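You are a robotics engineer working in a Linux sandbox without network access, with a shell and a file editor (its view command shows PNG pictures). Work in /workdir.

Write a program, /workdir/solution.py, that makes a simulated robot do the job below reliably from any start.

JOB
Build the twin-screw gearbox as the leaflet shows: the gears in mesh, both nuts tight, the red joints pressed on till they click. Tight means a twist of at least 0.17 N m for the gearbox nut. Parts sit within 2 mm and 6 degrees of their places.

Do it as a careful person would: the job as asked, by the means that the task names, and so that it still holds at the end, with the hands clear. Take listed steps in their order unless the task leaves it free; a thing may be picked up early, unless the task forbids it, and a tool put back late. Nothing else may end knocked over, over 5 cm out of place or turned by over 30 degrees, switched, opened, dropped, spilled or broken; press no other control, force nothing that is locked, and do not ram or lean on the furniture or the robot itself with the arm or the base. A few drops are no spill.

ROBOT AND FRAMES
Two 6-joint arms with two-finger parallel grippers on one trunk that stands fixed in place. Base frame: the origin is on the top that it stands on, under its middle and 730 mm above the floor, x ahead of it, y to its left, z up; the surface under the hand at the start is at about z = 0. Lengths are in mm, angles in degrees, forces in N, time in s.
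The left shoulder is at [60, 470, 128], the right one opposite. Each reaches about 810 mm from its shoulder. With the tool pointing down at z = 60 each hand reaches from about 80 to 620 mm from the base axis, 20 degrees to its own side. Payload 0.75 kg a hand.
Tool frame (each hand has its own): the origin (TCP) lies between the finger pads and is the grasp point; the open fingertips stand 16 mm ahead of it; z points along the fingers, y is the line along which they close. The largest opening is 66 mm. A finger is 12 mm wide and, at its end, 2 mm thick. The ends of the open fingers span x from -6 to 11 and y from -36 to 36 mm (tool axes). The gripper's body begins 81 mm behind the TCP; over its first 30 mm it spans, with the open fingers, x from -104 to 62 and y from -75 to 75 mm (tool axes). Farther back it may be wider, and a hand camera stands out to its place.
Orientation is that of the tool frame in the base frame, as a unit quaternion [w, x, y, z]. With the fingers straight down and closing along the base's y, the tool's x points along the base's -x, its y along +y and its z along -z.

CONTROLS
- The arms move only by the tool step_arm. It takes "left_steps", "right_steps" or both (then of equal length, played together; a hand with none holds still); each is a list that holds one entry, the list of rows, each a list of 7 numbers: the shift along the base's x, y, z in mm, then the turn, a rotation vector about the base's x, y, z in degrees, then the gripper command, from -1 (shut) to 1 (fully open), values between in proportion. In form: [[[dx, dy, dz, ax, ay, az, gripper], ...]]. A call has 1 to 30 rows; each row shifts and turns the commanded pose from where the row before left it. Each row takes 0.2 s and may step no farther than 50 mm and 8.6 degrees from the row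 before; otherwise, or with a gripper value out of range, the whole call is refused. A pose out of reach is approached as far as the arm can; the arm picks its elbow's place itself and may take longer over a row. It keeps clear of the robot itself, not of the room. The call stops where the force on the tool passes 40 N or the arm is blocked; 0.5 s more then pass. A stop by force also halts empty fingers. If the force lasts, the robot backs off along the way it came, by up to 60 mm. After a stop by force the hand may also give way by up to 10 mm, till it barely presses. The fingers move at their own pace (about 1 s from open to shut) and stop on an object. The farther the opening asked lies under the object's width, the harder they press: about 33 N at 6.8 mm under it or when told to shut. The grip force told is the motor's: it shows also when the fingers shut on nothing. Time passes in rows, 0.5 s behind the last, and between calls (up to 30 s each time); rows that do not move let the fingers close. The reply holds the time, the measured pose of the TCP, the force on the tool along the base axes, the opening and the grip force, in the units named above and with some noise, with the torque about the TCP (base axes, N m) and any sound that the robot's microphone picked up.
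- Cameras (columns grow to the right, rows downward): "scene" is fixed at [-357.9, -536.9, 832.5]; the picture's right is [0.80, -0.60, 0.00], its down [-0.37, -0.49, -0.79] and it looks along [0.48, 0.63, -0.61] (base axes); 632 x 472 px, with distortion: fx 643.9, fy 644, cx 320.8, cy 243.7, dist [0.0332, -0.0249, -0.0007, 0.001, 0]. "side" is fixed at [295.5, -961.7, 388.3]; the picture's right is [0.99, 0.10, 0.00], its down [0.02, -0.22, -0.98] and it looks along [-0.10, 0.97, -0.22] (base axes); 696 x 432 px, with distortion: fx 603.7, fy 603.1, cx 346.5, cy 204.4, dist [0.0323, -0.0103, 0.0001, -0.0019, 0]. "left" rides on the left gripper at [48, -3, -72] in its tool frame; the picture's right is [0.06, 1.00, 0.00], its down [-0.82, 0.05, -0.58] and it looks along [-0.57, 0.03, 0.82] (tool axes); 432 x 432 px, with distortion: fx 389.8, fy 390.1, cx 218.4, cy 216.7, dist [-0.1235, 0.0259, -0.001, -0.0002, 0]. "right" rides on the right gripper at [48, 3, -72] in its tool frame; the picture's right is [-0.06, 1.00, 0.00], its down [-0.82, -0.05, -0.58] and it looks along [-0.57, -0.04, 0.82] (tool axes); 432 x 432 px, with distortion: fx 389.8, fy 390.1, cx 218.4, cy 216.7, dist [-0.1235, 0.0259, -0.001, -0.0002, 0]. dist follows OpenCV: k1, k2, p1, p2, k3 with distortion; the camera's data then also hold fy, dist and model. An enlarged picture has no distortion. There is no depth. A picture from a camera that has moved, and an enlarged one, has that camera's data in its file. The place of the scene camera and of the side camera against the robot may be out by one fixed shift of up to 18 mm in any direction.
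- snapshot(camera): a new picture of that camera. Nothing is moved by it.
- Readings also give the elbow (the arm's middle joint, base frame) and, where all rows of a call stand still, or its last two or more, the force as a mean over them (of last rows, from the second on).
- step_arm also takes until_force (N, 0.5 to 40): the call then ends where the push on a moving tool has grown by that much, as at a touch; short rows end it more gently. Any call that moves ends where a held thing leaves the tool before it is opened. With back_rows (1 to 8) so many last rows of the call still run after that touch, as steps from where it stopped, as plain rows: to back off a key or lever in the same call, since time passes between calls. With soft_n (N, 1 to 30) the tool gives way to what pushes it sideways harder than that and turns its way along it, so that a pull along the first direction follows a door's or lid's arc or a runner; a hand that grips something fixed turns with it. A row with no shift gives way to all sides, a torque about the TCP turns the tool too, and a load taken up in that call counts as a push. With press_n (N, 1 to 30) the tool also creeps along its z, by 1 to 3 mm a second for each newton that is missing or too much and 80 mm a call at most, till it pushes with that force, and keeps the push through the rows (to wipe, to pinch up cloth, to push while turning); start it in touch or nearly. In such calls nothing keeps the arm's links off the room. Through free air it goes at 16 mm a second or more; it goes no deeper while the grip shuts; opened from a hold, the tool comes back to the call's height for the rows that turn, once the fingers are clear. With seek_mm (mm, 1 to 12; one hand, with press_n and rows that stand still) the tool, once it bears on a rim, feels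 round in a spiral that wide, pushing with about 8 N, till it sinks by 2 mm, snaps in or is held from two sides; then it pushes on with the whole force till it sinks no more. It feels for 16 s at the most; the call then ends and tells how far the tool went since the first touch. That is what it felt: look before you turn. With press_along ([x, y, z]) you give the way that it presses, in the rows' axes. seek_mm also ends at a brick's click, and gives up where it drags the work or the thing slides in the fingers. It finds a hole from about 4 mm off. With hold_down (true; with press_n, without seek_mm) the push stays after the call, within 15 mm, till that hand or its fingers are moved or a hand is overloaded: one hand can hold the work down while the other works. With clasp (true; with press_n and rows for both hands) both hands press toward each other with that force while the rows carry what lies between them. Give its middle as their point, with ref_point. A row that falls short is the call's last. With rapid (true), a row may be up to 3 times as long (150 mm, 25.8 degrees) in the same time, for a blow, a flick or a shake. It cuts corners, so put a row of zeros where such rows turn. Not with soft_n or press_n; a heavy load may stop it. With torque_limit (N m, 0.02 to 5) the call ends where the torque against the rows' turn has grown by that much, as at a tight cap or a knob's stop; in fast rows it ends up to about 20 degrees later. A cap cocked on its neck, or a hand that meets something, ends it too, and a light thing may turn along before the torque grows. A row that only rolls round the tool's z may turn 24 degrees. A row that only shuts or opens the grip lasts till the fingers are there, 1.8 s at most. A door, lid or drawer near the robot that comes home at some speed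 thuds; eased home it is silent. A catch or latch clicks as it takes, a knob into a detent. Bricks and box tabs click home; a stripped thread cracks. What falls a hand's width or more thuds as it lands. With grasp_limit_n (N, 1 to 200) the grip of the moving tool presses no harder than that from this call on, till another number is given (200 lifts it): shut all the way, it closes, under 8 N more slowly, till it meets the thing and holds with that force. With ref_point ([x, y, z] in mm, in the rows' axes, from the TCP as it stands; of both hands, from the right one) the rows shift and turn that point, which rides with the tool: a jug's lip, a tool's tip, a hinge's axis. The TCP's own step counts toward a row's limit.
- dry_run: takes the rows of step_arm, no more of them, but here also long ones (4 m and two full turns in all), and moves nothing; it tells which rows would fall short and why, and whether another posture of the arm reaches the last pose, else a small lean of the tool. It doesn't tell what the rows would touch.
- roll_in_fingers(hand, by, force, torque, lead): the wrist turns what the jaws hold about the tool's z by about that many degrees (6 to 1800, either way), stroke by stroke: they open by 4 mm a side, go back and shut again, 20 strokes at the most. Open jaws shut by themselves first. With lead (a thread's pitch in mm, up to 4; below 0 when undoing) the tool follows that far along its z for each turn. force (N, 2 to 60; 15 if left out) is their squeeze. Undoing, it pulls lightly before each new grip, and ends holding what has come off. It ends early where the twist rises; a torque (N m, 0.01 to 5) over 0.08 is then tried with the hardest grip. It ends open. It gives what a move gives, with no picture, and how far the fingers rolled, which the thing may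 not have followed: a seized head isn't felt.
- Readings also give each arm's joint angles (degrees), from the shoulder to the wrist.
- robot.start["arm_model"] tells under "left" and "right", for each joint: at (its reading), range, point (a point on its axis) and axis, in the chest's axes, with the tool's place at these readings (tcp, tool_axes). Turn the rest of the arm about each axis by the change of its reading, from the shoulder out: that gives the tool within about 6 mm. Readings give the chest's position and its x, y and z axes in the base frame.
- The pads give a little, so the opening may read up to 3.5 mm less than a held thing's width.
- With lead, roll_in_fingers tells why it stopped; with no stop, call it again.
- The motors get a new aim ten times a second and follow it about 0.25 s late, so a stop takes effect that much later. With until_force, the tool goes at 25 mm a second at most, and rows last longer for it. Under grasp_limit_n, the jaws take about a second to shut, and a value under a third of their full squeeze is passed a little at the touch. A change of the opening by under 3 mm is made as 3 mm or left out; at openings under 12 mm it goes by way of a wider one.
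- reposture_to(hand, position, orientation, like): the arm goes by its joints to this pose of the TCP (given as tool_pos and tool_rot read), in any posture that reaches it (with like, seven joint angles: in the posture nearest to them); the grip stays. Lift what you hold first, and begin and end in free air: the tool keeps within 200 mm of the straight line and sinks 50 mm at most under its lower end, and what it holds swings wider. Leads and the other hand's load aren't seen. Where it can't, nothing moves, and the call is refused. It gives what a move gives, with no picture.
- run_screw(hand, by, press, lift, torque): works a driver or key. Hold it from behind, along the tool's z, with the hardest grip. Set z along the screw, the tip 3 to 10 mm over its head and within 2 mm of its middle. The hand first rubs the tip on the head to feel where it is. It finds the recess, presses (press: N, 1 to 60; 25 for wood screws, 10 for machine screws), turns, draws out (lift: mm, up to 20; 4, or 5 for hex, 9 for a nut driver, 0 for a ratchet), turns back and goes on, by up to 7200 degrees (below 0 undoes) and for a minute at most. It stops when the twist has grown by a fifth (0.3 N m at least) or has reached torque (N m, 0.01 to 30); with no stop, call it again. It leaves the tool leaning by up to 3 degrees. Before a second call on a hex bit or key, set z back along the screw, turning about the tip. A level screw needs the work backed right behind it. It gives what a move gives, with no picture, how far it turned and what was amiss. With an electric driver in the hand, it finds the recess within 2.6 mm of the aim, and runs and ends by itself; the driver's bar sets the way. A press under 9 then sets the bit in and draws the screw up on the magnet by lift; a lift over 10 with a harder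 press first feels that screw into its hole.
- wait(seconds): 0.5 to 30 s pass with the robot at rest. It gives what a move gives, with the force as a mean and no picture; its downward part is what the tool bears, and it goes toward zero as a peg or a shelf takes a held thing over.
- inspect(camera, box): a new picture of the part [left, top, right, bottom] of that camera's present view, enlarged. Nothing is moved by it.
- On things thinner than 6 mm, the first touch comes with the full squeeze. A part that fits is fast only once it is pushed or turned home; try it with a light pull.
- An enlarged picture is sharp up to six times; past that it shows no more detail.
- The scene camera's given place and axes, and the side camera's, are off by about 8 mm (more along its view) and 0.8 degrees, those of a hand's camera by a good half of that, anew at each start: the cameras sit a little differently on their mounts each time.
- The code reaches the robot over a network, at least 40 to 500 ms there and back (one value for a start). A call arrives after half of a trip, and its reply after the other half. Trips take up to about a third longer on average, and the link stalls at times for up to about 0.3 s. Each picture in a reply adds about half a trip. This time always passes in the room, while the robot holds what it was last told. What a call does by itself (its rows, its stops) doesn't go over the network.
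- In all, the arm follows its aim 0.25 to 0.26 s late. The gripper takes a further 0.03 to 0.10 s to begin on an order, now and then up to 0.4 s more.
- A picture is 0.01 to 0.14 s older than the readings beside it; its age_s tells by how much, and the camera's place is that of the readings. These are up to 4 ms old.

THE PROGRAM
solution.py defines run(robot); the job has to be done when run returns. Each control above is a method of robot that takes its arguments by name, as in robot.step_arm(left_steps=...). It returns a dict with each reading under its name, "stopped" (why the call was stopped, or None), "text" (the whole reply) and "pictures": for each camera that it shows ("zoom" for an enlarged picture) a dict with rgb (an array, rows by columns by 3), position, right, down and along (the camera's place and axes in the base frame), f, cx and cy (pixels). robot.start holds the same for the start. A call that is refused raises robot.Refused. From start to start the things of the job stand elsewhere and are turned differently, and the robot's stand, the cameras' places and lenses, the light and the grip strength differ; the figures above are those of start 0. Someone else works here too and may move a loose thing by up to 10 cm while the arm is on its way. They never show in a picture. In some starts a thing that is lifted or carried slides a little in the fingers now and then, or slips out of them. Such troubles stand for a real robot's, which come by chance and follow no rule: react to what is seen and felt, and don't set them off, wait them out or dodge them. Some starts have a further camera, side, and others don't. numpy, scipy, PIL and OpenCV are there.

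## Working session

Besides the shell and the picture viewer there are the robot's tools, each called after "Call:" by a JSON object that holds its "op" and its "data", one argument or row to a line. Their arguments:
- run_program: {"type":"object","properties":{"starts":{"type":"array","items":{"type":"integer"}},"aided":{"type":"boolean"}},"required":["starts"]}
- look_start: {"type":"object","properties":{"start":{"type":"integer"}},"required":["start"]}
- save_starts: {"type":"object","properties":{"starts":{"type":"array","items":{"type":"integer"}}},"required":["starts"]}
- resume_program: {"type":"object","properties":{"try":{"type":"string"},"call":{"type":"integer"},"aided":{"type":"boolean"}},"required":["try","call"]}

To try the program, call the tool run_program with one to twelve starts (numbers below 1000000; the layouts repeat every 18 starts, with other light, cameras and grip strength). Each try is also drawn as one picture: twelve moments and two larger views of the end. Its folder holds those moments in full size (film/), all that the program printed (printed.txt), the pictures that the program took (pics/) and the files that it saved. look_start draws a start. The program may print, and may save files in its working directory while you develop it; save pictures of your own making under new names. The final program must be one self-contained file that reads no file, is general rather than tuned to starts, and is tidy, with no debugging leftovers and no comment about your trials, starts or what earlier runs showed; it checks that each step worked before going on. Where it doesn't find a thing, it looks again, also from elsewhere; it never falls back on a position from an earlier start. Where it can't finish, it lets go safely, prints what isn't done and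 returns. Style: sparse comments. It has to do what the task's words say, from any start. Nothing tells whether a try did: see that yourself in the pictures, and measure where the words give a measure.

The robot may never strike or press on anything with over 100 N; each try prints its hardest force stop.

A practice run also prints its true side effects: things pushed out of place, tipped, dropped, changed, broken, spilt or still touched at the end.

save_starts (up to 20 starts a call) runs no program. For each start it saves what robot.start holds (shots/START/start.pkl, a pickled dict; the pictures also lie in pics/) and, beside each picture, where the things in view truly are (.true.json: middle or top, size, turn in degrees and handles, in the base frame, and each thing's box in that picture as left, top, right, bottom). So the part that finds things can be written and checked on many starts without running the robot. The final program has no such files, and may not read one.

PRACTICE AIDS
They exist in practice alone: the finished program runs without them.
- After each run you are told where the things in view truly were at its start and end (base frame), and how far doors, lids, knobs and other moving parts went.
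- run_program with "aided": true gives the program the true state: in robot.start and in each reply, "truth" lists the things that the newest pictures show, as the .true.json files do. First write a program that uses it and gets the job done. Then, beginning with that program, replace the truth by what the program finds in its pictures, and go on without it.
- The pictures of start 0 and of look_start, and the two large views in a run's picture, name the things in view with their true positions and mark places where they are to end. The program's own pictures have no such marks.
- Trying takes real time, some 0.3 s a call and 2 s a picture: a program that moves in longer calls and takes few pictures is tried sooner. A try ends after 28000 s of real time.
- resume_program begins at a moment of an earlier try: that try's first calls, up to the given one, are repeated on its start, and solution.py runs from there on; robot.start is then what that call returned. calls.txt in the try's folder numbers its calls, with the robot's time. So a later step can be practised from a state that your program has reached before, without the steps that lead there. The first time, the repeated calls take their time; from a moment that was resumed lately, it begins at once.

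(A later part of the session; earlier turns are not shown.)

```bash
cd /workdir && cat src/d_arm.py src/e_table.py
```

```text
# ---------------------------------------------------------------- arms

JOINTS = [0, 1, 3, 4, 5, 6]
POSTURES = np.array([[-170, 170], [-42, 66], [14, 160], [-100, 100], [12, 121], [-168, 168]])
ERROR_SPREAD = np.array([30, 30, 12, .3, .3, 2] + [1, 1, 1.5, 3, 3, 3] + [.01, .7, .7, 1.5, 1.5, .01] + [1, 1, 1.5, .4, .4, .4])
SLACK = np.diag([.5, .5, .5, .15, .15, .15]) ** 2
# in free air a joint's command = its reading + its sag + a play that lies within the friction's dead band
SAG, ELBOW_SAG, HAND_WEIGHT = np.array([0, .42, .55, 1, .5, 0]), 0.6, 8.75
DEAD_BAND = np.array([.13, .6, .3, .1, .11, .12])


class Linkage:
    """An arm's kinematics as its motors read them."""

    def __init__(self, model, chest):
        self.rest = np.array(model['at'])[JOINTS]
        self.axes = np.array([unit(model['axis'][j]) for j in JOINTS])
        self.points = np.array(model['point'])[JOINTS] + chest
        self.tool = pose(nearest_rotation(np.array(model['tool_axes']).T), np.array(model['tcp']) + chest)

    def chain(self, q):
        """The tool's pose, and each joint's axis and a point on it."""
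        T, axes, points = np.eye(4), np.empty((6, 3)), np.empty((6, 3))
        for j in range(6):
            axes[j], points[j] = T[:3, :3] @ self.axes[j], T[:3, :3] @ self.points[j] + T[:3, 3]
            T = T @ turn(self.axes[j], q[j] - self.rest[j], self.points[j])
        return T @ self.tool, axes, points


def joint_twists(T, axes, points):
    return np.c_[np.cross(axes, T[:3, 3] - points) * RAD, axes].T


def solve_joints(chain, target, q):
    """Joint angles near q that give the target pose, or None."""
    scale = np.r_[1, 1, 1, 3, 3, 3]
    for _ in range(20):
        T, axes, points = chain(q)
        error = difference(target, T) * scale
        if norm(error) < 0.02:
            return q
        J = joint_twists(T, axes, points) * scale[:, None]
        step = np.linalg.solve(J.T @ J + 0.003 * np.eye(6), J.T @ error)
        q = q + step / max(1, abs(step).max() / 25)
    return None


def opening_command(width):
    return float(np.clip(width / 33 - 1, -1, 1))


def camera_pose(picture):
    return pose(nearest_rotation(np.c_[picture['right'], picture['down'], picture['along']]), picture['position'])


class Arm:
    """One arm: where it truly is, and how to move it in spite of its joints' friction."""

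    def __init__(self, robot, name):
        self.robot, self.name = robot, name
        self.linkage = Linkage(robot.start['arm_model'][name], np.array(robot.start['chest position']))
        self.sense = np.sign(self.linkage.axes[5] @ self.linkage.tool[:3, 2])
        self.errors, self.covariance, self.sightings = np.zeros(24), np.diag(ERROR_SPREAD ** 2), []
        self.heard = ''
        self.read(robot.start)
        self.given_mount = inv(self.linkage.chain(self.q)[0]) @ camera_pose(robot.start['pictures'][name])
        self.mount = self.given_mount
        self.lens = robot.start['pictures'][name]
        self.command, self.grip, self.load = self.bearing(self.q), 1.0, None

    def call(self, control, **arguments):
        try:
            return getattr(self.robot, control)(**arguments)
        except self.robot.Refused as refusal:
            raise Failed(f'{control} was refused: {refusal}') from None

    def read(self, reply):
        w, x, y, z = reply[self.name + '_tool_rot']
        told = pose(Rotation.from_quat([x, y, z, w]).as_matrix(), reply[self.name + '_tool_pos'])
        self.update_joints(told, np.array(reply[self.name + '_joint angles'])[JOINTS])
        self.width, self.force = reply[self.name + '_gripper_width'], np.array(reply[self.name + '_contact_force'])
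        self.reply, self.heard = reply, self.heard + str(reply.get('heard', ''))

    def update_joints(self, told, near):
        q = solve_joints(self.linkage.chain, told, near)
        self.q = near if q is None else q

    # ---- calibration

    def levers(self, q, point=(0, 0, -100)):
        T, axes, points = self.linkage.chain(q)
        return np.cross(axes, apply(T, point) - points)[:, 2] / 300

    def chain(self, q):
        """Like Linkage.chain, with the errors of the stand, the joints' zeros, their sag and the flange."""
        stand, zeros, sag, flange = self.errors.reshape(4, 6)
        T, axes, points = self.linkage.chain(q + zeros + sag * self.levers(q))
        S = motion(stand, self.linkage.points[0])
        return S @ T @ motion(flange, np.zeros(3)), axes @ S[:3, :3].T, apply(S, points)

    def sensitivity(self, q):
        T, axes, points = self.chain(q)
        J = joint_twists(T, axes, points)
        return T, np.hstack([transfer(T[:3, 3] - points[0]), J, J * self.levers(q), np.kron(np.eye(2), T[:3, :3])])

    def doubt(self, about):
        """The spread of the hand's true pose, as twists about a point."""
        T, J = self.sensitivity(self.q)
        return transfer(about - T[:3, 3]) @ np.linalg.cholesky(J @ self.covariance @ J.T + 2 * SLACK)

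    def learn(self, seen, about):
        """Takes in a fit of something fixed, which shows where the hand truly is."""
        tool = inv(seen.motion) @ self.tool
        away = transfer(tool[:3, 3] - about)
        noise = away @ np.linalg.inv(seen.information + 1e-4 * np.eye(6)) @ away.T
        self.sightings.append((self.q, tool, np.linalg.inv(4 * noise + SLACK)))
        for rounds in range(4):
            H, g = np.diag(ERROR_SPREAD ** -2), -self.errors * ERROR_SPREAD ** -2
            for q, tool, W in self.sightings:
                T, J = self.sensitivity(q)
                miss = difference(tool, T)
                W = W / (1 + (rounds > 1) * (miss @ W @ miss) / 25)
                H, g = H + J.T @ W @ J, g + J.T @ W @ miss
            self.covariance = np.linalg.inv(H)
            self.errors = self.errors + self.covariance @ g

    def anchor(self):
        """Lays the world's frame so that this arm stands where it is said to; returns the change of frame."""
        stand = motion(self.errors[:6], self.linkage.points[0])
        change = inv(motion(self.errors[:6] * (1, 1, 0, 0, 0, 1), self.linkage.points[0]))
        self.errors[:6] = difference(change @ stand @ shift(self.linkage.points[0]), shift(self.linkage.points[0]))
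        self.sightings = [(q, change @ tool, weight) for q, tool, weight in self.sightings]
        return change

    @property
    def tool(self):
        return self.chain(self.q)[0]

    @property
    def roll(self):
        """The last joint's angle, counted in the sense in which it turns a nut on."""
        return self.sense * self.q[5]

    @property
    def shoulder(self):
        return self.chain(self.q)[2][1]

    # ---- looking

    def fingers(self, tool, width):
        return [Body(shape, tool @ shift(0, side * width / 2, 0)) for side, shape in FINGERS.items()]

    def view(self, picture, q, width):
        tool = self.chain(q)[0]
        return View(picture, tool @ self.mount, self.fingers(tool, width))

    def picture(self, points=None, least=72):
        """A new picture of the hand's camera, enlarged on the points if there are any."""
        size = np.array(self.lens['rgb'].shape[1::-1])
        low, side = np.zeros(2), size.min()
        if points is not None:
            ahead = apply(inv(self.tool @ self.mount), points)
            pixels = ahead[:, :2] / np.maximum(ahead[:, 2:], 1) * self.lens['f'] + (self.lens['cx'], self.lens['cy'])
            pixels = pixels.clip(0, size)
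            side = np.clip(np.ptp(pixels, axis=0).max(), least, side)
            low = ((pixels.min(0) + pixels.max(0) - side) / 2).clip(0, size - side)
        box = [int(v) for v in (*low, *(low + side))]
        picture = self.call('inspect', camera=self.name, box=box)['pictures']['zoom']
        self.update_joints(camera_pose(picture) @ inv(self.given_mount), self.q)
        return picture

    def look(self, points=None, least=72):
        picture = self.picture(points, least)
        return self.view(picture, self.q, self.width)

    def find_mount(self):
        """Finds from the open fingers in its picture how the camera sits on the hand."""
        view = View(self.picture(), self.given_mount)
        seen = fit([view], self.fingers(np.eye(4), self.width), spread(5, 0.4), about=np.zeros(3), tries=30)
        if seen.score > 0.65:
            self.mount = inv(seen.motion) @ self.given_mount
        return seen.score > 0.65

    # ---- moving

    def joints_for(self, T, near=None):
        """The joint angles for a true tool pose, or None where it is out of reach."""
        if near is None:
            wrist = apply(T, (0, 0, -200)) - self.shoulder
            if not 150 < norm(wrist) < 602:
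                return None
            near = np.array([0.0, 15, 80, 0, 85, 0])
            start, axes, points = self.chain(near)
            swing = wrap(heading(wrist) - heading(start[:3, 3] - points[0]))
            near[0] = swing * np.sign(axes[0, 2])
            near[5] = wrap(heading(aligned(T, -Z)[:3, 0]) - heading(start[:3, 0]) - swing) * np.sign(axes[5, 2])
        q = solve_joints(self.chain, T, near)
        if q is None:
            return None
        q = wrap(q)
        return q if ((q > POSTURES[:, 0]) & (q < POSTURES[:, 1])).all() else None

    def bearing(self, q):
        """The command that would hold the joints at q if they had no friction."""
        _, axes, points = self.linkage.chain(q)
        return q + SAG * self.levers(q) + np.eye(6)[1] * ELBOW_SAG * np.cross(axes[1], points[2] - points[1])[2] / 300

    def step(self, rows, **options):
        self.read(self.call('step_arm', **{self.name + '_steps': [[[*map(float, row), self.grip] for row in rows]]}, **options))
        stopped = self.reply['stopped'] or 'out of reach' in self.reply['text'] and 'out of reach'
        if stopped:
            self.command = self.bearing(self.q)
        return stopped

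    def send(self, commands, stride=36, **options):
        """Runs the commanded pose through a list of joint angles; returns why it stopped, if it did."""
        rows = []
        for a, b in zip([self.command, *commands], commands):
            for count in itertools.count(int(abs(b - a).max() / 7) + 1):
                poses = [self.linkage.chain(q)[0] for q in np.linspace(a, b, count + 1)]
                steps = [difference(B, A) for A, B in zip(poses, poses[1:])]
                if all(norm(step[:3]) < stride and norm(step[3:]) < 8 for step in steps):
                    break
            rows += steps
        rows += [np.zeros(6)] * 3
        self.command = commands[-1]
        for first in range(0, len(rows), 30):
            stopped = self.step(rows[first:first + 30], **options)
            if stopped:
                return stopped
        return None

    def commands_for(self, waypoints):
        """Commands that lead the joints through the waypoints, taking up the play at each reversal."""
        commands, at = [], self.q
        play = (self.command - self.bearing(at)).clip(-DEAD_BAND, DEAD_BAND)
        for q in waypoints:
            taken_up = np.where(abs(q - at) > 0.04, np.sign(q - at) * DEAD_BAND, play)
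            if abs(taken_up - play).max() > 0.3 and abs(q - at).max() > 0.8:
                commands.append(self.bearing(at) + taken_up)
            commands.append(self.bearing(q) + taken_up)
            play, at = taken_up, q
        return commands, play

    def follow(self, waypoints):
        """Moves through free air; backs off where something is in the way."""
        way = [self.q, *waypoints]
        commands, play = self.commands_for(waypoints)
        stopped = self.send(commands)
        if stopped or norm(self.force) > 26 or self.force[2] > 17:
            a, b = min(itertools.pairwise(way), key=lambda ends: to_segment(self.q[None], *ends)[0])
            self.send([self.bearing(self.q + (a - b) / max(1, abs(a - b).max() / 5))])
            raise Failed(f'the {self.name} arm was stopped: {stopped or "it meets something"}')
        self.command = self.bearing(self.q) + play

    def push_to(self, T):
        """Moves slowly on a straight line where something may be in the way."""
        return self.send(self.commands_for(self.line_to(T, 3))[0])

    def press_to(self, T, force):
        """Bears down so that the fingertips push with this force once the tool is at T."""
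        q = self.line_to(T)[-1]
        levers = self.levers(q, (PAD, 0, TIP))
        goal = self.bearing(q) - SAG * levers * force / HAND_WEIGHT - DEAD_BAND * (10 * levers).clip(-1, 1)
        self.send(list(np.linspace(self.command, goal, 7)[1:]))

    def seek(self):
        """Feels round for a hole. Only a stop tells where the command is then, so a touch follows if there was none."""
        if not self.step([np.zeros(6)] * 2, press_n=6, seek_mm=3, press_along=[0, 0, -1]):
            self.command = self.bearing(self.q)
            self.step([[0, 0, -0.5, 0, 0, 0]] * 14, until_force=0.5)
            say('  touch', self.reply['stopped'], self.force)

    def relax(self):
        self.send([self.bearing(self.q)])

    def line_to(self, T, spacing=20):
        """Waypoints on the straight line to T."""
        start, waypoints = self.tool, [self.q]
        way = difference(T, start)
        count = int(max(norm(way[:3]) / spacing, norm(way[3:]) / 10)) + 1
        for share in np.arange(1, count + 1) / count:
            waypoints.append(solve_joints(self.chain, moved(start, way * share), waypoints[-1]))
            if waypoints[-1] is None:
                raise Failed(f'the {self.name} arm does not reach')
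        return waypoints[1:]

    def move_to(self, T, within=None, tries=4):
        """Goes straight to T, again and again till it is about within (sideways, up) of it; returns whether it is."""
        for n in range(tries):
            self.follow(self.line_to(T))
            miss = difference(T, self.tool) / (1 + n / 6)
            if within is None or (norm(miss[:2]) < within[0] and abs(miss[2]) < within[1]):
                return True
        return False

    def set_opening(self, width):
        self.grip = opening_command(width)
        self.step([np.zeros(6)])


# ---------------------------------------------------------------- the table and what lies on it

def colours(rgb):
    """Each pixel's redness, blueness and brightness against the green table's, as logarithms."""
    r, g, b = np.log(cv2.GaussianBlur(rgb.astype(np.float32), (0, 0), 0.8) + 8).transpose(2, 0, 1)
    features = np.dstack([r - g, b - g, g])
    green = (2 * g - r - b > 0.14) & (g > np.log(45))
    if green.mean() < 0.03:
        return None
    return features - np.median(features[green], axis=0)


def table_mask(tint):
    return (np.hypot(tint[..., 0], tint[..., 1]) < 0.11) & (abs(tint[..., 2] + 0.1) < 0.6)


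def finger_mask(view):
    mask = np.zeros(view.size[::-1], np.uint8)
    for side, (_, T) in zip(FINGERS, view.fingers):
        corners = view.project(apply(T, finger_section(side, 0) + finger_section(side, 55)))
        cv2.fillConvexPoly(mask, cv2.convexHull(corners.clip(-5000, 5000).astype(np.int32)), 1)
    return cv2.dilate(mask, np.ones((7, 7))) > 0


CELL = 5.0
GRID = np.stack(np.meshgrid(np.arange(-250, 850, CELL), np.arange(-650, 950, CELL), indexing='ij'), -1)
STAND = Shape(drums=[(60, 470, -50, 92, 106), (60, -470, -50, 92, 106), (0, 0, -50, 62, 54)])    # the robot's own feet
UNDER_STAND = STAND.distance(np.pad(GRID.reshape(-1, 2), ((0, 0), (0, 1)))).reshape(GRID.shape[:2]) < 15


def from_above(view, image, height=0):
    """The image's values at the grid's cells; nan where it does not show them."""
    points = np.dstack([GRID, np.full(GRID.shape[:2], height)])
    pixels = view.project(points).astype(np.float32)
    image = np.where(finger_mask(view), np.nan, image).astype(np.float32)
    out = cv2.remap(image, pixels, None, cv2.INTER_NEAREST, borderValue=np.nan)
    return np.where(np.linalg.norm(points - view.camera[:3, 3], axis=2) < 800, out, np.nan)


def distance_inside(mask):
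    return cv2.distanceTransform(mask.astype(np.uint8), cv2.DIST_L2, 5) * CELL


def find_base(view):
    """The fit of the gearbox's base in a picture of the table, and the pose it was fitted from; or None."""
    tint = colours(view.rgb)
    if tint is None:
        return None
    covered = from_above(view, table_mask(tint), 45) == 0
    depth = cv2.GaussianBlur(distance_inside(covered), (0, 0), 2)
    found = []
    for i, j in zip(*np.nonzero((depth >= cv2.dilate(depth, np.ones((9, 9)))) & (depth > 20) & (depth < 85))):
        near = GRID[(depth > 0.6 * depth[i, j]) & (np.linalg.norm(GRID - GRID[i, j], axis=2) < 110)]
        along = np.linalg.eigh(np.cov(near.T))[1][:, 1]
        guess = shift(*near.mean(0), 0) @ turn(Z, wrap(heading(along) - 90, 180))
        seen = fit([view], [Body(BASE, guess)], spread((22, 22, 18), (3, 3, 7)), about=apply(guess, (0, 0, 45)), tries=24)
        if seen.count > 90:
            found.append((seen, guess))
    best = max(found, key=lambda f: f[0].score, default=None)
    return best if best and best[0].score > 0.5 else None


def disc(radius):
    return cv2.getStructuringElement(cv2.MORPH_ELLIPSE, (2 * int(radius) + 1,) * 2)


def spot_parts(view, tint):
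    """(merit, kind, place) for each patch that has a part's colour and size and lies on the table."""
    table, free = table_mask(tint), ~finger_mask(view)
    free[:3], free[-3:], free[:, :3], free[:, -3:] = False, False, False, False
    tints = np.r_[[kind.tint for kind in KINDS], OTHER_TINTS]
    nearest = np.argmin([(((tint - t) * TINT_SCALE) ** 2).sum(2) for t in tints], 0)
    nearest[nearest == KINDS.index(NUT)] = KINDS.index(LARGE_GEAR)
    spots = []
    for mask in [~table] + [~table & (nearest == k) for k in range(len(KINDS))]:
        mask = cv2.morphologyEx(cv2.morphologyEx(np.uint8(mask & free), cv2.MORPH_OPEN, disc(1)), cv2.MORPH_CLOSE, disc(2))
        count, labels, stats, centres = cv2.connectedComponentsWithStats(mask)
        for label in range(1, count):
            eye, (left, top, wide, high, area) = view.camera[:3, 3], stats[label]
            mm = norm(view.on_plane(centres[label], 12) - eye) / view.f
            if not 130 < area * mm ** 2 < 11000 or mm * view.f > 650:
                continue
            window = np.s_[max(top - 25, 0):top + high + 25, max(left - 25, 0):left + wide + 25]
            blob = np.uint8(labels[window] == label)
            around = cv2.dilate(blob, disc(3 + 7 / mm)) > cv2.dilate(blob, disc(1 + 3 / mm))
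            whole = free[window][cv2.dilate(blob, disc(2)) > 0].all()
            misses = np.linalg.norm((np.median(tint[window][blob > 0], 0) - tints) * TINT_SCALE, axis=1)
            misses[:len(KINDS)] += [0.12 * np.log(area * mm ** 2 / kind.area) ** 2 * (kind is not BAR) for kind in KINDS]
            bare = (table & free)[window][around].mean()
            if misses.argmin() < len(KINDS) and misses.min() < 0.25:
                kind = KINDS[misses.argmin()]
                if 0.33 < area * mm ** 2 / kind.area < 2.6 and (bare > 0.25 if kind is BAR else bare > 0.45 and whole):
                    place = view.on_plane(centres[label], min(0.7 * kind.height, 22) + 12 * (kind is BAR))
                    spots.append((bare * (1 - 3 * misses.min()) * (1 if whole else 0.3), kind, place * (1, 1, 0)))
    kept = []
    for spot in sorted(spots, key=lambda spot: -spot[0]):
        if all(norm(spot[2] - other[2]) > (100 if spot[1] is other[1] is BAR else min(other[1].extent, 20) + 8) for other in kept):
            kept.append(spot)
    return kept


class Part:
    """A loose part: its pose on the table, or while it is carried its hold, the pose in the tool frame."""

    def __init__(self, kind, place, merit):
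        self.kind, self.merit, self.hold, self.troubles, self.examined = kind, merit, None, 0, False
        self.pose = shift(place) @ kind.rests[0]

    @property
    def place(self):
        return apply(self.pose, self.kind.middle) * (1, 1, 0)

    @property
    def body(self):
        return Body(self.kind.shape, self.pose)


def footprint(points, margin):
    mask = np.zeros(GRID.shape[:2], np.uint8)
    cv2.fillConvexPoly(mask, cv2.convexHull(np.int32(np.rint((points[:, :2] - GRID[0, 0]) / CELL))[:, ::-1].copy()), 1)
    return distance_inside(mask == 0) <= margin


def cells(points):
    return tuple(np.rint((points[..., :2] - GRID[0, 0]) / CELL).clip(0, np.array(GRID.shape[:2]) - 1).astype(int).T)


class Scene:
    """What is known of the table: the base with the parts built in, the loose parts, and where it is bare."""

    def __init__(self):
        self.base, self.mounted, self.parts, self.pending = None, [], [], []
        self.bare, self.gaps = np.zeros(GRID.shape[:2], bool), {}
        self.walls = np.array([[-190, -600], [640, 555.0]])    # corners of the space known to be free of walls

    def assembly(self, base=None):
        base = self.base if base is None else base
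        return [] if base is None else [Body(BASE, base)] + [Body(kind.toothless, base @ T) for kind, T in self.mounted]

    def take_in(self, view):
        tint = colours(view.rgb)
        if tint is None:
            return
        bare = from_above(view, cv2.erode(np.uint8(table_mask(tint)), disc(1))) == 1
        bare = cv2.morphologyEx(np.uint8(bare), cv2.MORPH_OPEN, disc(1)) > 0
        self.bare |= bare
        self.gaps = {}
        wide = distance_inside(self.bare) > 25
        if wide.any():
            self.walls[1] = np.maximum(self.walls[1], (GRID[wide] @ [[1, -0.03], [0, 1]]).max(0) + (-10, 17))
        unmatched = list(self.parts)
        for merit, kind, place in spot_parts(view, tint):
            if (abs(apply(inv(self.base), place)[:2]) < (36, 104)).all() or norm(place) < 70:
                continue
            twins = [part for part in unmatched if part.kind is kind and norm(part.place - place) < kind.extent + 18]
            if twins:
                part = min(twins, key=lambda part: norm(part.place - place))
                unmatched.remove(part)
                if merit > 0.6 * part.merit:
                    part.pose = shift(place - part.place) @ part.pose
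                part.merit = max(part.merit, merit)
            else:
                self.parts.append(Part(kind, place, merit))
        gone = distance_inside(bare)
        self.parts = [part for part in self.parts if part not in unmatched or gone[cells(part.place)] < 12]

    def confirm(self, part, T):
        """Notes a part's exact pose, and forgets what else was thought to be there."""
        part.pose, part.merit, part.examined, self.gaps = T, 1.0, True, {}
        self.parts = [part] + [other for other in self.parts if other is not part and (
            other.examined or part.kind.shape.distance(apply(inv(T), [other.place + 8 * Z]))[0] > 14)]

    def take_away(self, part):
        self.parts.remove(part)
        if part.kind is not BAR:
            self.bare |= footprint(apply(part.pose, part.kind.corners), 6)
        self.gaps = {}

    def put(self, part):
        self.parts.append(part)
        self.gaps = {}

    def gap_maps(self, spare):
        """For each cell how far it is to what covers the table: to anything, to wide things and to very wide ones.

        Wide things may stand tall; the very wide ones are the leaflets, which lean back.
        """
        if spare not in self.gaps:
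            free = self.bare | UNDER_STAND | footprint(apply(self.base, box_corners((-40, -108, 0), (40, 108, 0))), 15)
            if spare:
                free |= footprint(apply(spare.pose, spare.kind.corners), 20 + 0.2 * spare.kind.height)
            depth = distance_inside(~free)
            leaning = distance_inside(depth < 80) - np.maximum(depth, 80)
            upright = distance_inside((depth < 42) | (leaning < -20)) - 42
            self.gaps[spare] = distance_inside(free) - CELL / 2, upright, leaning
        return self.gaps[spare]

    def distance(self, points, spare=None):
        """How far the points are from everything but the table and the spare part."""
        gap = np.minimum(points[:, :2] - self.walls[0], self.walls[1] - points[:, :2]).min(1)
        loose = [part for part in self.parts if part is not spare and part.merit > 0.5 and (part.examined or part.kind is not BAR)]
        for shape, T in self.assembly() + self.pending + [part.body for part in loose]:
            near = np.linalg.norm(points - T[:3, 3], axis=1) < (230 if shape in (BASE, BAR.shape) else 140)
            if near.any():
                gap[near] = np.minimum(gap[near], shape.distance(apply(inv(T), points[near])))
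        if self.bare.any():
            cell, z = cells(points), points[:, 2]
            for distances, slope, height in zip(self.gap_maps(spare), (0, 0, 0.55), (22, 115, 270)):
                gap = np.minimum(gap, np.maximum((distances[cell] + slope * z) / np.hypot(1, slope), z - height))
        return gap
```

```bash
cd /workdir && cat src/f_plan.py src/g_look.py
```

```text
# ---------------------------------------------------------------- choosing poses and ways

def tool_turn(yaw, tilt=0):
    """Fingers down; a tilt above 0 points them toward the camera's side."""
    return turn(Z, yaw) @ DOWN @ turn(Y, tilt)


HAND = np.array([(54, 0, -80, 15), (0, -55, -100, 24), (0, 0, -100, 28), (0, 55, -100, 24), (-88, 0, -128, 28),
                 (-62, 0, -123, 25), (-34, 0, -114, 25), (0, 0, -145, 38), (0, 0, -200, 42)], float)
FINGER_POINTS = np.array([[[*np.add(a, b) / 2, 0.055 * back] for back in (0, 4, *range(9, 80, 7))
                           for a, b in itertools.combinations_with_replacement(finger_section(side, back), 2)]
                          for side in (-1, 1)])
MAST = np.array([(12, 0, 60), (-133, 0, 545)], float)

Choice = namedtuple('Choice', 'cost posture tag')


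def hand_balls(width):
    return np.vstack([HAND] + [points + (0, side * width / 2, 0, 0) for side, points in zip((-1, 1), FINGER_POINTS)])


def likeness(A, B):
    return np.exp(-(norm(A[:3, 3] - B[:3, 3]) / 70) ** 2 - (norm(A[:3, :3] - B[:3, :3]) / 0.7) ** 2)


class Planner:
    """Chooses postures and ways that keep the arms clear of the scene."""

    def __init__(self, scene):
        self.scene = scene
        self.mishaps = []    # tool poses at which the present step has failed

    def room(self, arm, postures, width=None, spare=None, loaded=True):
        """The least gap between the arm and anything else at each of the postures, up to 60 mm.

        With a width, the hand is at work: its fingers may come closer, and their gaps count up to threefold.
        """
        hand, open_hand = hand_balls(arm.width if width is None else width), hand_balls(66)[1:]
        load = apply(arm.load.hold, arm.load.kind.corners) if arm.load and loaded else np.zeros((0, 3))
        radii = np.r_[hand[:, 3], np.zeros(len(load)), np.full(5, 38)]
        closeness = 1 if width is None else np.interp(radii, (1, 4, 15), (3, 2, 1))
        balls, gaps = [], []
        for q in postures:
            T, axes, joints = arm.chain(q)
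            balls.append(np.r_[apply(T, np.r_[hand[:, :3], load]), np.linspace(joints[2], joints[4], 5)])
            behind_elbow = apply(turn(axes[1], -8, joints[1]), joints[2])[1] + 55 * abs(axes[1, 1])
            T, _, joints = arm.linkage.chain(q)
            read = apply(T, open_hand[:, :3])
            own = np.min([STAND.distance(read), to_segment(read, *MAST) - 22, to_segment(read, *joints[1:3]) - 46], 0)
            gaps.append(min((own - open_hand[:, 3]).min() - 5, (balls[-1][:len(HAND), 2] - HAND[:, 3]).min(),
                            4 * (self.scene.walls[1, 1] + 6 - behind_elbow)))
        balls = np.vstack(balls)
        gap = np.minimum(self.scene.distance(balls, spare), to_segment(balls, *MAST) - 18)
        gap = (gap.reshape(len(postures), -1) - radii) * closeness
        return np.minimum(gap.min(1), gaps).clip(None, 60)

    def best_posture(self, arm, choices, wanted, rise=0, then=lambda tag: 0, limit=np.inf, **options):
        """Of (cost, tool pose, tag) choices the cheapest that has room and is in reach, also from `rise` above.

        `then` gives the cost of what has to follow a choice; none that costs `limit` or more is taken.
        """
        best = Choice(limit, None, None)
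        choices = [(cost + sum(8 * likeness(T, mishap) for mishap in self.mishaps), T, tag) for cost, T, tag in choices]
        for cost, T, tag in sorted(choices, key=lambda choice: choice[0]):
            if cost >= best.cost:
                break
            q = arm.joints_for(T)
            above = arm.joints_for(shift(0, 0, rise) @ T, q) if rise and q is not None else q
            if above is None:
                continue
            gap = self.room(arm, [q], **options)[0]
            stretch = max(0, 47 - q[2], 38 - above[2]) * 1.5 if rise else max(0, 26 - q[2])
            cost += max(0, wanted - gap) / wanted * 10 + max(0, abs(q[5]) - 110) / 20 + stretch / 3
            if gap > 0 and cost < best.cost:
                best = min(best, Choice(cost + then(tag), above, tag), key=lambda choice: choice.cost)
        return best if best.cost < limit else None

    def raised(self, arm, q, height):
        """A posture like q with the tool at least at that height, drawn in as far as that needs."""
        T = arm.chain(q)[0]
        inward = unit((arm.shoulder - T[:3, 3]) * (1, 1, 0))
        for back in (0, 20, 40, 70, 100, 140, 180, -40, -80, -130):
            higher = arm.joints_for(shift(Z * max(0, height - T[2, 3]) + inward * back) @ T, q)
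            if higher is not None and higher[2] > 25 and higher[1] > -15:
                return higher
        return q

    def travel(self, arm, goal):
        """Goes to a posture by the lowest way that has room; a load is first lifted clear."""
        ends = self.room(arm, [arm.q, goal]).clip(None, 22) - 2
        best = None
        for height in (0, 110, 150, 190, 230, 270, 320)[bool(arm.load):]:
            way = [arm.q, self.raised(arm, arm.q, height), self.raised(arm, goal, height), goal] if height else [arm.q, goal]
            steps = np.vstack([np.linspace(a, b, int((abs(b - a) / (2.5, 2.5, 3, 6, 6, 10)).max()) + 2) for a, b in zip(way, way[1:])])
            places = np.array([arm.linkage.chain(q)[0][:3, 3] for q in steps])
            away = np.linalg.norm(places[:, None] - places[[0, -1]], axis=2)
            spare = (self.room(arm, steps) - np.minimum((ends + 0.1 * away).min(1), 20)).min()
            if not best or spare > best[0]:
                best = spare, way
            if spare >= 0:
                break
        arm.follow(best[1][1:])

    def aimed(self, arm, target, distance, T):
        """The tool's pose, turned like T, from which its camera has the target well in view."""
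        camera = T @ arm.mount
        return shift(target - apply(camera, distance * unit((0, -0.14, 1)))) @ T

    def blind(self, arm, T, target):
        """The share of the target's surroundings that the base hides from the camera at a tool pose."""
        eye, points = apply(T, arm.mount[:3, 3]), target + box_corners((-12, -12, 0), (12, 12, 10))
        if self.scene.base is None:
            return 0
        to_base = inv(self.scene.base)
        return BASE.hides(apply(to_base, points), apply(to_base, eye), 1).mean()

    def viewpoint(self, arm, target, distance, avoid=None, best_tilt=30):
        """A posture for a look at the target; `avoid` is a place from which it has been looked at."""
        choices = []
        for yaw, tilt, share in itertools.product(range(0, 360, 30), (30, 15, 0, -15), (1, 0.8, 1.3)):
            T = self.aimed(arm, target, distance * share, tool_turn(yaw, tilt))
            cost = abs(best_tilt - tilt) / 5 + 15 * abs(1 - share) + angle_between(T[:3, 0], arm.tool[:3, 0]) / 45
            if avoid is not None:
                cost += max(0, 1 - norm(apply(T, arm.mount[:3, 3]) - avoid) / (0.6 * distance)) * 12
            choices.append((cost + 25 * self.blind(arm, T, target), T, None))
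        return self.best_posture(arm, choices, 40)

    def park(self, arm):
        swing = 15 * np.sign(arm.shoulder[1]) * (arm.name == 'left')
        self.travel(arm, arm.joints_for(turn(Z, -swing, arm.shoulder) @ shift(*arm.shoulder[:2] + (250, 0), 320) @ DOWN))


# ---------------------------------------------------------------- finding things

SEARCH = GRID[::4, ::4].reshape(-1, 2)
SEARCH = np.pad(SEARCH[((SEARCH > (-130, -570)) & (SEARCH < (660, 720))).all(1)], ((0, 0), (0, 1)))
IN_REACH = ((SEARCH[:, :2] > (-60, -250)) & (SEARCH[:, :2] < (570, 610))).all(1)


def outline_box(T, kind, margin):
    corners = apply(T, kind.corners)
    return np.vstack([corners + margin * way for way in (*np.eye(3), *-np.eye(3))])


def stands(T):
    return abs(T[2, 2]) > 0.97


def fit_part(views, kind, start, modes, others=()):
    """The score and the pose of a part near a starting pose; its teeth may stand in any way."""
    about, phases, found = apply(start, kind.middle), [0], []
    if 0 < kind.period < 90:
        modes, phases = np.c_[modes, spread(0, (0, 0, kind.period / 6), start)], (0, -1, 1)
    for phase in phases:
        T = start @ turn(Z, phase * kind.period / 3)
        seen = fit(views, [Body(kind.shape, T)], modes, others, about, tries=6)
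        found.append((seen.score * (seen.count > 40), seen.motion @ T))
    score, T = max(found, key=lambda f: f[0])
    for along in range(-40, 41, 8) if kind is BAR and score > 0.35 else ():    # its long edges fit anywhere along it
        seen = fit(views, [Body(kind.shape, T @ shift(along, 0, 0))], spread((3, 0.5, 0.5), 0.4, T), others, tries=0)
        found.append((seen.score * (seen.count > 40) - 0.01, seen.motion @ T @ shift(along, 0, 0)))
    return max(found, key=lambda f: f[0])


def colour_share(view, kind, T):
    """The share of a part's silhouette that has the part's colour in the picture."""
    tint, mask = colours(view.rgb), np.zeros(view.size[::-1], np.uint8)
    if tint is None:
        return 0.6
    cv2.fillConvexPoly(mask, cv2.convexHull(np.int32(view.project(apply(T, kind.corners)).clip(-5000, 5000))), 1)
    seen = tint[(mask > 0) & ~finger_mask(view)]
    alike = np.linalg.norm((seen - kind.tint) * TINT_SCALE, axis=1) < 0.22 + 0.2 * norm(kind.tint[:2])
    return np.sum(alike & ~table_mask(seen)) / max(len(seen), 1)


class Finder(Planner):
    """Calibrates the arms on the base, and finds the loose parts with the hands' cameras."""

    def __init__(self, robot):
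        super().__init__(Scene())
        self.left, self.right = self.arms = [Arm(robot, name) for name in ('left', 'right')]
        self.working, self.outlooks = self.right, []
        self.unseen = np.ones(len(SEARCH))

    def go(self, arm, posture):
        """Takes an arm to a posture once the other one is out of its way."""
        if self.working is not arm:
            self.park(self.working)
            self.working = arm
        self.travel(arm, posture)

    def covered(self, arm, q):
        camera = arm.chain(q)[0] @ arm.mount
        ahead = apply(inv(camera), SEARCH)
        inside = (abs(ahead[:, :2]) < ahead[:, 2:] * (0.38, 0.5)).all(1) & (ahead[:, 2] < 560)
        to_base = inv(self.scene.base)
        inside[inside] = ~BASE.hides(apply(to_base, SEARCH[inside]), apply(to_base, camera[:3, 3]), 8)
        return inside

    def sight_base(self, arm, view):
        centre = apply(self.scene.base, (0, 0, PLATE))
        seen = fit([view], self.scene.assembly(), arm.doubt(centre), about=centre, tries=24)
        if seen.score > 0.55 and seen.count > 80:
            arm.learn(seen, centre)
            return True
        return False

    def glance(self, arm):
        """Takes a whole picture, past open fingers where they have room, and notes what it shows."""
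        if arm.width < 60 and not arm.load and self.room(arm, [arm.q], 66)[0] > 30:
            arm.set_opening(66)
        picture = arm.picture()
        view = arm.view(picture, arm.q, arm.width)
        if self.sight_base(arm, view):
            view = arm.view(picture, arm.q, arm.width)
        self.scene.take_in(view)
        self.unseen[self.covered(arm, arm.q)] *= 0.1

    def first_sight(self, arm):
        """Looks down on the table till the arm's camera shows the base."""
        mounted, place = False, None
        for target in ((290, 130, 0), (290, 20, 0), (260, 240, 0), (380, 130, 0), (200, 80, 0), (300, -90, 0)):
            if self.scene.base is not None:
                target = self.scene.base[:3, 3] - 100 * Y
            best = self.viewpoint(arm, np.array(target), 430, place)
            if best:
                self.go(arm, best.posture)
                place = apply(arm.tool, arm.mount[:3, 3])
                mounted = mounted or arm.find_mount()
                found = mounted and find_base(arm.look())
                if found:
                    return found
        raise Failed(f'the {arm.name} camera does not show the base')

    def calibrate(self, arm):
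        seen, guess = self.first_sight(arm)
        found, scene = seen.motion @ guess, self.scene
        if scene.base is None:
            scene.base = shift(*found[:2, 3], 0) @ turn(Z, heading(found[:3, 0]))
        found = found @ turn(Z, 180 * (found[:3, 0] @ scene.base[:3, 0] < 0))
        arm.learn(seen._replace(motion=found @ inv(scene.base)), apply(found, (0, 0, 45)))
        centre, shots = apply(scene.base, (0, 0, PLATE)), []
        for yaw, tilt, distance in ((0, 0, 260), (-50, 10, 220), (-110, -5, 210), (-20, -20, 230), (30, 15, 210), (70, -10, 230), (120, 5, 220)):
            turns = [(more, tool_turn(heading(centre - arm.shoulder) + yaw, tilt - more)) for more in (0, 15, 30)]
            best = self.best_posture(arm, [(more / 8, self.aimed(arm, centre, distance, T), None) for more, T in turns], 30)
            if best and best.cost < 8:
                self.go(arm, best.posture)
                shots.append((arm.picture(), arm.q, arm.width))
                self.sight_base(arm, arm.view(*shots[-1]))
        if arm is self.left:
            scene.base = arm.anchor() @ scene.base
        for x, y, yaw, tilt in itertools.product(range(-40, 600, 100), range(-460, 660, 100), (0, 90, 180, 270), (25, 0)):
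            target = np.array([x, y, 0])
            q = arm.joints_for(self.aimed(arm, target, 400, tool_turn(heading(target - arm.shoulder) + yaw, tilt)))
            if q is not None and q[1] > -32 and q[2] > 25 and abs(q[5]) < 125:
                self.outlooks.append((arm, q, self.covered(arm, q) * (1 if tilt else 0.7)))
        return shots

    def explore(self, interest, least):
        """Looks from where most of the interesting places that are not yet seen come into view."""
        def gain(outlook):
            arm, q, covered = outlook
            return covered @ (interest * self.unseen) * (1 if arm is self.working else 0.3) / (1 + abs(q - arm.q).max() / 400)
        for outlook in sorted(self.outlooks, key=gain, reverse=True):
            arm, q, covered = outlook
            if covered @ (interest * self.unseen) > least and self.room(arm, [q])[0] > 15:
                self.outlooks = [other for other in self.outlooks if other is not outlook]
                self.go(arm, q)
                self.glance(arm)
                return True
        return False

    def survey(self):
        shots = [(arm, shot) for arm in self.arms for shot in self.calibrate(arm)]
        while self.explore(IN_REACH, 45):
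            pass
        for arm, shot in shots:
            self.scene.take_in(arm.view(*shot))

    def refit(self, view, kind, start, mm, degrees, propped=False):
        """Fits a part that rests on the table."""
        tilt = 9 if propped else 2.5 if kind is BAR else 1
        modes = spread((mm, mm, 2 + 2 * propped), (tilt, tilt, degrees * (kind is BAR or not stands(start))))
        if not stands(start):
            modes = np.c_[modes, spread(0, 3, start)[:, :2]]
        return fit_part([view], kind, start, modes, self.scene.assembly())

    def examine(self, arm, part):
        """Finds in a close picture how the part rests, flat or propped on something; returns whether it is there."""
        kind, best = part.kind, (0, None)
        view = arm.look(part.place + box_corners((-1, -1, 0), (1, 1, 1)) * (kind.extent + 8, kind.extent + 8, kind.height))
        for prop, rest in itertools.product((0, 16, -16), kind.rests):
            upright = stands(rest) and kind is not BAR
            if best[0] > 0.55 and (prop or not stands(rest)):
                continue
            for yaw in range(0, 180 if kind.two_way or upright else 360, (60 if prop else 180) if upright else 20):
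                start = shift(part.place) @ turn(Z, yaw) @ turn(Y, prop, apply(rest, kind.middle)) @ rest
                score, T = self.refit(view, kind, start, 6 + kind.radius / 4, 9, bool(prop))
                best = max(best, (score - 0.08 * bool(prop), T), key=lambda f: f[0])
        if best[0] < (0.45 if part.merit > 0.5 else 0.52) or best[0] + colour_share(view, kind, best[1]) < 1.1:
            return False
        self.scene.confirm(part, best[1])
        return True

    def arm_for(self, place):
        return self.left if norm((place - self.left.shoulder)[:2]) < max(620, norm((place - self.right.shoulder)[:2])) else self.right

    def look_at(self, target, distance, avoid=None, best_tilt=30):
        """Has a glance at a place on the table; returns the arm that took it, if one could."""
        first = self.arm_for(target)
        for arm in sorted(self.arms, key=lambda arm: arm is not first):
            best = self.viewpoint(arm, target, distance, avoid, best_tilt)
            if best:
                self.go(arm, best.posture)
                self.glance(arm)
                return arm
        return None

    def locate(self, part):
        """Has a close look at a part, if need be from two sides; returns whether it is there."""
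        eye = None
        for _ in range(2):
            arm = self.look_at(part.place, 330 if part.kind is BAR else 220, eye, 30 if part.kind is BAR else 0)
            if part not in self.scene.parts:
                return False
            if arm and self.examine(arm, part):
                return True
            eye = arm and apply(arm.tool, arm.mount[:3, 3])
        self.scene.parts.remove(part)
        return False

    def find(self, kind, near):
        """A loose part of that kind with its pose; the search spreads from a place where one may be."""
        self.unseen[:] = 1
        for _ in range(24):
            parts = [part for part in self.scene.parts if part.kind is kind]
            part = max(parts, key=lambda part: min(part.merit, 0.6) - norm(part.place - near) / 3000 - part.troubles / 12, default=None)
            interest = np.exp(-0.5 * (np.linalg.norm(SEARCH - near, axis=1) / 110) ** 2) + 0.02 + 0.03 * IN_REACH
            if part and (part.merit > 0.5 or interest @ self.unseen < 0.4 * interest.sum()):
                if self.locate(part):
                    return part
                near = part.place if part.merit > 0.5 else near
            elif not self.explore(interest, 0):
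                break
        raise Failed(f'no {kind.name} was found')
```

```bash
cd /workdir && cat src/h_handle.py
```

```text
# ---------------------------------------------------------------- picking up and putting down

REACH_IN = 3.0    # how far the fingertips go beyond the middle of the contact
OPENINGS = ((0, 15.0), (3, 9.0))    # the cost of opening the fingers so much wider than a part
# how far a part may have slid in the fingers, along and about the tool's axes, the likeliest first
SLIDES = [((1.5, 0.5, 1.5), (1, 4, 1)), ((2, 0.7, 2), (4, 5, 4)), ((4, 0.7, 4), (2, 12, 2)), ((6, 1, 6), (3, 28, 3))]
SPOTS = SEARCH[((SEARCH[:, :2] > (60, -220)) & (SEARCH[:, :2] < (520, 500))).all(1)]

Grasp = namedtuple('Grasp', 'cost arm hold posture pose width')


class Lost(Failed):
    """The part is no longer in the fingers, or not where it was seen."""


def nominal_hold(arm, kind, lean):
    """A part's pose in the tool frame; with the part upright the tool is tilted by lean."""
    pad = -arm.errors[18] if kind is NUT else PAD
    return shift(pad, 0, TIP - REACH_IN) @ turn(Y, -lean) @ inv(DOWN) @ shift(0, 0, -kind.grip)


def touching(kind, lean):
    """The pose in the tool frame of an upright part on whose top the shut fingertips rest."""
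    return shift(PAD - HALF_TIP * np.sign(lean), 0, TIP) @ turn(Y, -lean) @ inv(DOWN) @ shift(0, 0, -kind.height)


def spins(kind):
    return np.arange(0, 359, kind.period or 15)


def tilt_of(T):
    return angle_between(T[:3, 2], -Z)


def tip_height(T, width):
    return min(apply(T @ shift(0, side * width / 2, 0), finger_section(side, 0))[:, 2].min() for side in (-1, 1))


def above_table(T, width):
    return shift(0, 0, max(0, 1.5 - tip_height(T, width))) @ T


def headroom(kind, T):
    """How far above its grip the hand has to be to pass over a part."""
    return apply(T, kind.corners)[:, 2].max() - apply(T, (0, 0, kind.grip))[2] + 18


def rolled_level(T):
    """A lying part's pose, turned about its own axis till its y is level and its x points down."""
    side = unit(np.cross(Z, T[:3, 2]))
    return pose(np.c_[np.cross(side, T[:3, 2]), side, T[:3, 2]], T[:3, 3])


def grasp_poses(kind, rest):
    """A resting part's pose, turned in each of the ways in which the fingers can close across it."""
    if stands(rest):
        T = aligned(rest, Z * np.sign(rest[2, 2]))
        rest = shift(apply(rest, kind.middle) - apply(T, kind.middle)) @ T
    if stands(rest) or kind is BAR:
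        return [rest @ turn(Z, spin) for spin in spins(kind)]
    poses = [rolled_level(rest)]
    if kind.two_way:
        poses.append(rolled_level(rest @ turn(Y, 180, kind.middle)))
    return [T @ turn(Z, spin + roll) for T in poses for spin in (0, 180) for roll in (0, -14, 14, -28, 28)]


class Handler(Finder):
    """Picks parts up, and moves them on the table."""

    def best_grasp(self, arm, part, lean, limit=np.inf, rest=None):
        kind, rest, grasps = part.kind, part.pose if rest is None else rest, []
        centred, place = nominal_hold(arm, kind, lean), apply(rest, kind.middle) * (1, 1, 0)
        poses = [P for P in grasp_poses(kind, rest) if tilt_of(P @ inv(centred)) < 52]
        for along, (more, opening) in itertools.product((0, 25, -25, 45, -45) if kind is BAR else (0,), OPENINGS):
            if poses and not any(grasp.cost < 7 for grasp in grasps):
                hold, width, more = centred @ shift(along, 0, 0), kind.width + opening, more + abs(along) / 12
                tools = [above_table(P @ inv(hold), width) for P in poses]
                costs = [more + tilt_of(T) / 12 + 6 * abs(T[2, 1]) + 6 * self.blind(arm, shift(25 * Z) @ T, place) for T in tools]
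                best = self.best_posture(arm, zip(costs, tools, poses), 12, headroom(kind, poses[0]), limit=limit, width=width, spare=part)
                if best:
                    grasps.append(Grasp(best.cost, arm, hold, best.posture, best.tag, width))
        return min(grasps, key=lambda grasp: grasp.cost, default=None)

    def draw_clear(self, part):
        """Draws a flat part that lies badly for a grasp aside with the fingertips; returns whether it has."""
        def cost(move):
            grasps = [self.best_grasp(arm, part, lean, 12, move @ part.pose) for lean in (0, 20, -20)]
            gap = self.scene.distance(apply(move @ part.pose, part.kind.corners), part).min()
            to_base = BASE.distance(apply(inv(self.scene.base) @ move, [part.place]))[0]
            hindered = 20 - min(to_base, 60) / 10
            return min([grasp.cost for grasp in grasps if grasp], default=hindered) + norm(move[:3, 3]) / 20 + max(0, -gap) / 10

        arm, level, now = self.arm_for(part.place), aligned(part.pose, Z), np.eye(4)
        if cost(now) < 8:
            return False
        move = min([now] + [shift(apply(turn(Z, way), length * X)) for way in range(0, 360, 45) for length in (25, 50)], key=cost)
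        choices = [(abs(lean) / 15, level @ turn(Z, spin) @ inv(touching(part.kind, lean)))
                   for spin in range(0, 360, 30) for lean in (0, 15, -15, 30, -30)]
        best = self.best_posture(arm, [(more, T, T) for more, T in choices], 15, 25, width=0, spare=part)
        say(' draw', move[:3, 3], cost(np.eye(4)), cost(move), best and best.cost)
        if not best or move is now:
            return False
        arm.grip = opening_command(0)
        self.go(arm, best.posture)
        arm.move_to(shift(0, 0, 4) @ best.tag, (2, 2))
        for share in np.linspace(0, 1, 6):
            arm.press_to(shift(share * move[:3, 3]) @ best.tag, 6)
            say('  drawn', difference(arm.tool, best.tag), arm.force)
        arm.relax()
        arm.move_to(shift(0, 0, 30) @ arm.tool)
        arm.set_opening(66)
        part.pose, part.examined = move @ part.pose, False
        return True

    def holding(self, arm):
        return -4 < arm.width - arm.load.kind.width < 2

    def fit_hold(self, arm, view, others):
        """Finds how the part sits in the fingers; returns whether the picture shows it."""
        part, tool = arm.load, arm.tool
        contact, best = apply(tool, (PAD, 0, TIP - REACH_IN)), (0, None)
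        for mm, degrees in SLIDES:
            if best[0] < 0.62:
                start = best[1] if best[0] > 0.3 else tool @ part.hold
                modes = transfer(apply(start, part.kind.middle) - contact) @ spread(mm, degrees, tool)
                found = fit_part([view], part.kind, start, modes, others)
                best = found if found[0] > best[0] + 0.04 else best
        shown = best[0] > (0.33 if part.kind in (SMALL_GEAR, SLEEVE) else 0.42)    # these two have faint edges
        if shown:
            part.hold = inv(tool) @ best[1]
        return shown

    def check_hold(self, arm, view=None, others=()):
        kind = arm.load.kind
        if not self.holding(arm):
            raise Lost(f'the {kind.name} is not in the fingers')
        if view and self.fit_hold(arm, view, others):
            return
        if not self.fit_hold(arm, arm.look(outline_box(arm.tool @ arm.load.hold, kind, 8)), others):
            raise Failed(f'the {kind.name} does not show in the fingers')

    def pick(self, part, grasp, lift=22):
        kind, arm, start = part.kind, grasp.arm, grasp.pose
        arm.grip = opening_command(grasp.width)
        self.go(arm, grasp.posture)
        score, T = self.refit(arm.look(outline_box(start, kind, 8)), kind, part.pose, 3, 4)
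        say(' pick', score, difference(T, part.pose))
        if score < 0.42:
            raise Lost(f'the {kind.name} is not where it was')
        part.pose = T
        start = min(grasp_poses(kind, T), key=lambda P: norm(difference(P, start)))
        target = above_table(start @ inv(grasp.hold), grasp.width)
        if norm(difference(target, arm.tool)[:2]) > 3:
            arm.move_to(shift(0, 0, headroom(kind, start)) @ target, (3, 6))
        arm.move_to(shift(0, 0, 7) @ target)
        if not arm.move_to(target, (1.5, 1.3), 8):
            raise Failed(f'the fingers do not get down to the {kind.name}')
        say(' at', difference(arm.tool, target))
        arm.set_opening(0)
        part.hold = inv(arm.tool) @ start
        part.hold = shift(0, -apply(part.hold, (0, 0, kind.grip))[1], 0) @ part.hold
        arm.load = part
        if not self.holding(arm):
            self.let_go(arm)
            raise Lost(f'the fingers missed the {kind.name}')
        self.scene.take_away(part)
        arm.move_to(shift(0, 0, lift) @ arm.tool)
        self.check_hold(arm)
        say(' hold', difference(part.hold, grasp.hold), arm.width)

    def let_go(self, arm):
        """Opens the fingers and draws them back clear of the part."""
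        arm.relax()
        part, arm.load = arm.load, None
        part.pose = arm.tool @ part.hold
        arm.set_opening(max(part.kind.width + 10, 18))
        arm.move_to(arm.tool @ shift(0, 0, apply(part.hold, part.kind.corners)[:, 2].min() - TIP - 14))

    def free_spots(self, arm, taker, part):
        """Places on the table, with their costs, where one hand can put a part for a hand to take it well."""
        reach = [np.linalg.norm((SPOTS - a.shoulder)[:, :2], axis=1) for a in (taker, arm)]
        gap = self.scene.distance(SPOTS + 10 * Z, part)
        to_base = BASE.distance(apply(inv(self.scene.base), SPOTS + 5 * Z))
        cost = (45 - gap).clip(0) / 4 + (80 - to_base).clip(0) / 12 + np.linalg.norm(SPOTS - part.place, axis=1) / 150
        cost += (abs(reach[0] - 385) - 145).clip(0) / 8 + (reach[1] - 550).clip(0) / 30
        cost += (170 - np.linalg.norm(SPOTS, axis=1)).clip(0) / 10 + 1000 * (gap < part.kind.width / 2 + 8)
        return [(cost[k], SPOTS[k]) for k in np.argsort(cost)[:16] if cost[k] < 1000]

    def best_rest(self, arm, taker, part, hold, limit=np.inf):
        """Where to put a part down, upright if that can be."""
        def regrasp(rest):
            grasps = [] if stands(rest) else [self.best_grasp(taker, part, lean, 12, rest) for lean in (45, -45)]
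            return 0 if stands(rest) else min([max(0, grasp.cost - 5) for grasp in grasps if grasp], default=np.inf)

        kind, choices, spots = part.kind, [], self.free_spots(arm, taker, part)
        rests = [(0, UPRIGHT)] + [(9, rest @ turn(Z, spin)) for rest in kind.rests for spin in (0, 180) if -0.1 < rest[2, 2] < 0.9]
        for more, rest in rests:
            tilt = tilt_of(rest @ inv(hold))
            for (cost, spot), yaw in itertools.product(spots if tilt < 58 else [], range(0, 360, 30)):
                P = shift(spot) @ turn(Z, yaw) @ rest
                if kind is BAR:
                    cost += max(0, 15 - self.scene.distance(apply(P, kind.corners), part).min())
                across = abs(P[:3, 2] @ unit((taker.shoulder - spot) * (1, 1, 0)))
                choices.append((more + cost + across + tilt / 12, P @ inv(hold), P))
        return self.best_posture(arm, choices, 12, 25, regrasp, limit, width=kind.width + 15, spare=part, loaded=False)

    def put_down(self, arm, taker):
        part = arm.load
        best = self.best_rest(arm, taker, part, part.hold)
        if not best:
            raise Failed(f'there is no place for the {part.kind.name}')
        say(' put down at', best.tag[:3, 3], best.tag[:3, 2], best.cost)
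        self.go(arm, best.posture)
        if not self.holding(arm):
            raise Lost(f'the {part.kind.name} is not in the fingers')
        self.fit_hold(arm, arm.look(outline_box(arm.tool @ part.hold, part.kind, 8)), ())
        arm.move_to(shift(0, 0, 6) @ best.tag @ inv(part.hold))
        arm.push_to(shift(0, 0, -2.5) @ best.tag @ inv(part.hold))
        say(' down', difference(arm.tool @ part.hold, best.tag), arm.force)
        self.let_go(arm)
        part.pose = best.tag
        self.scene.put(part)
```

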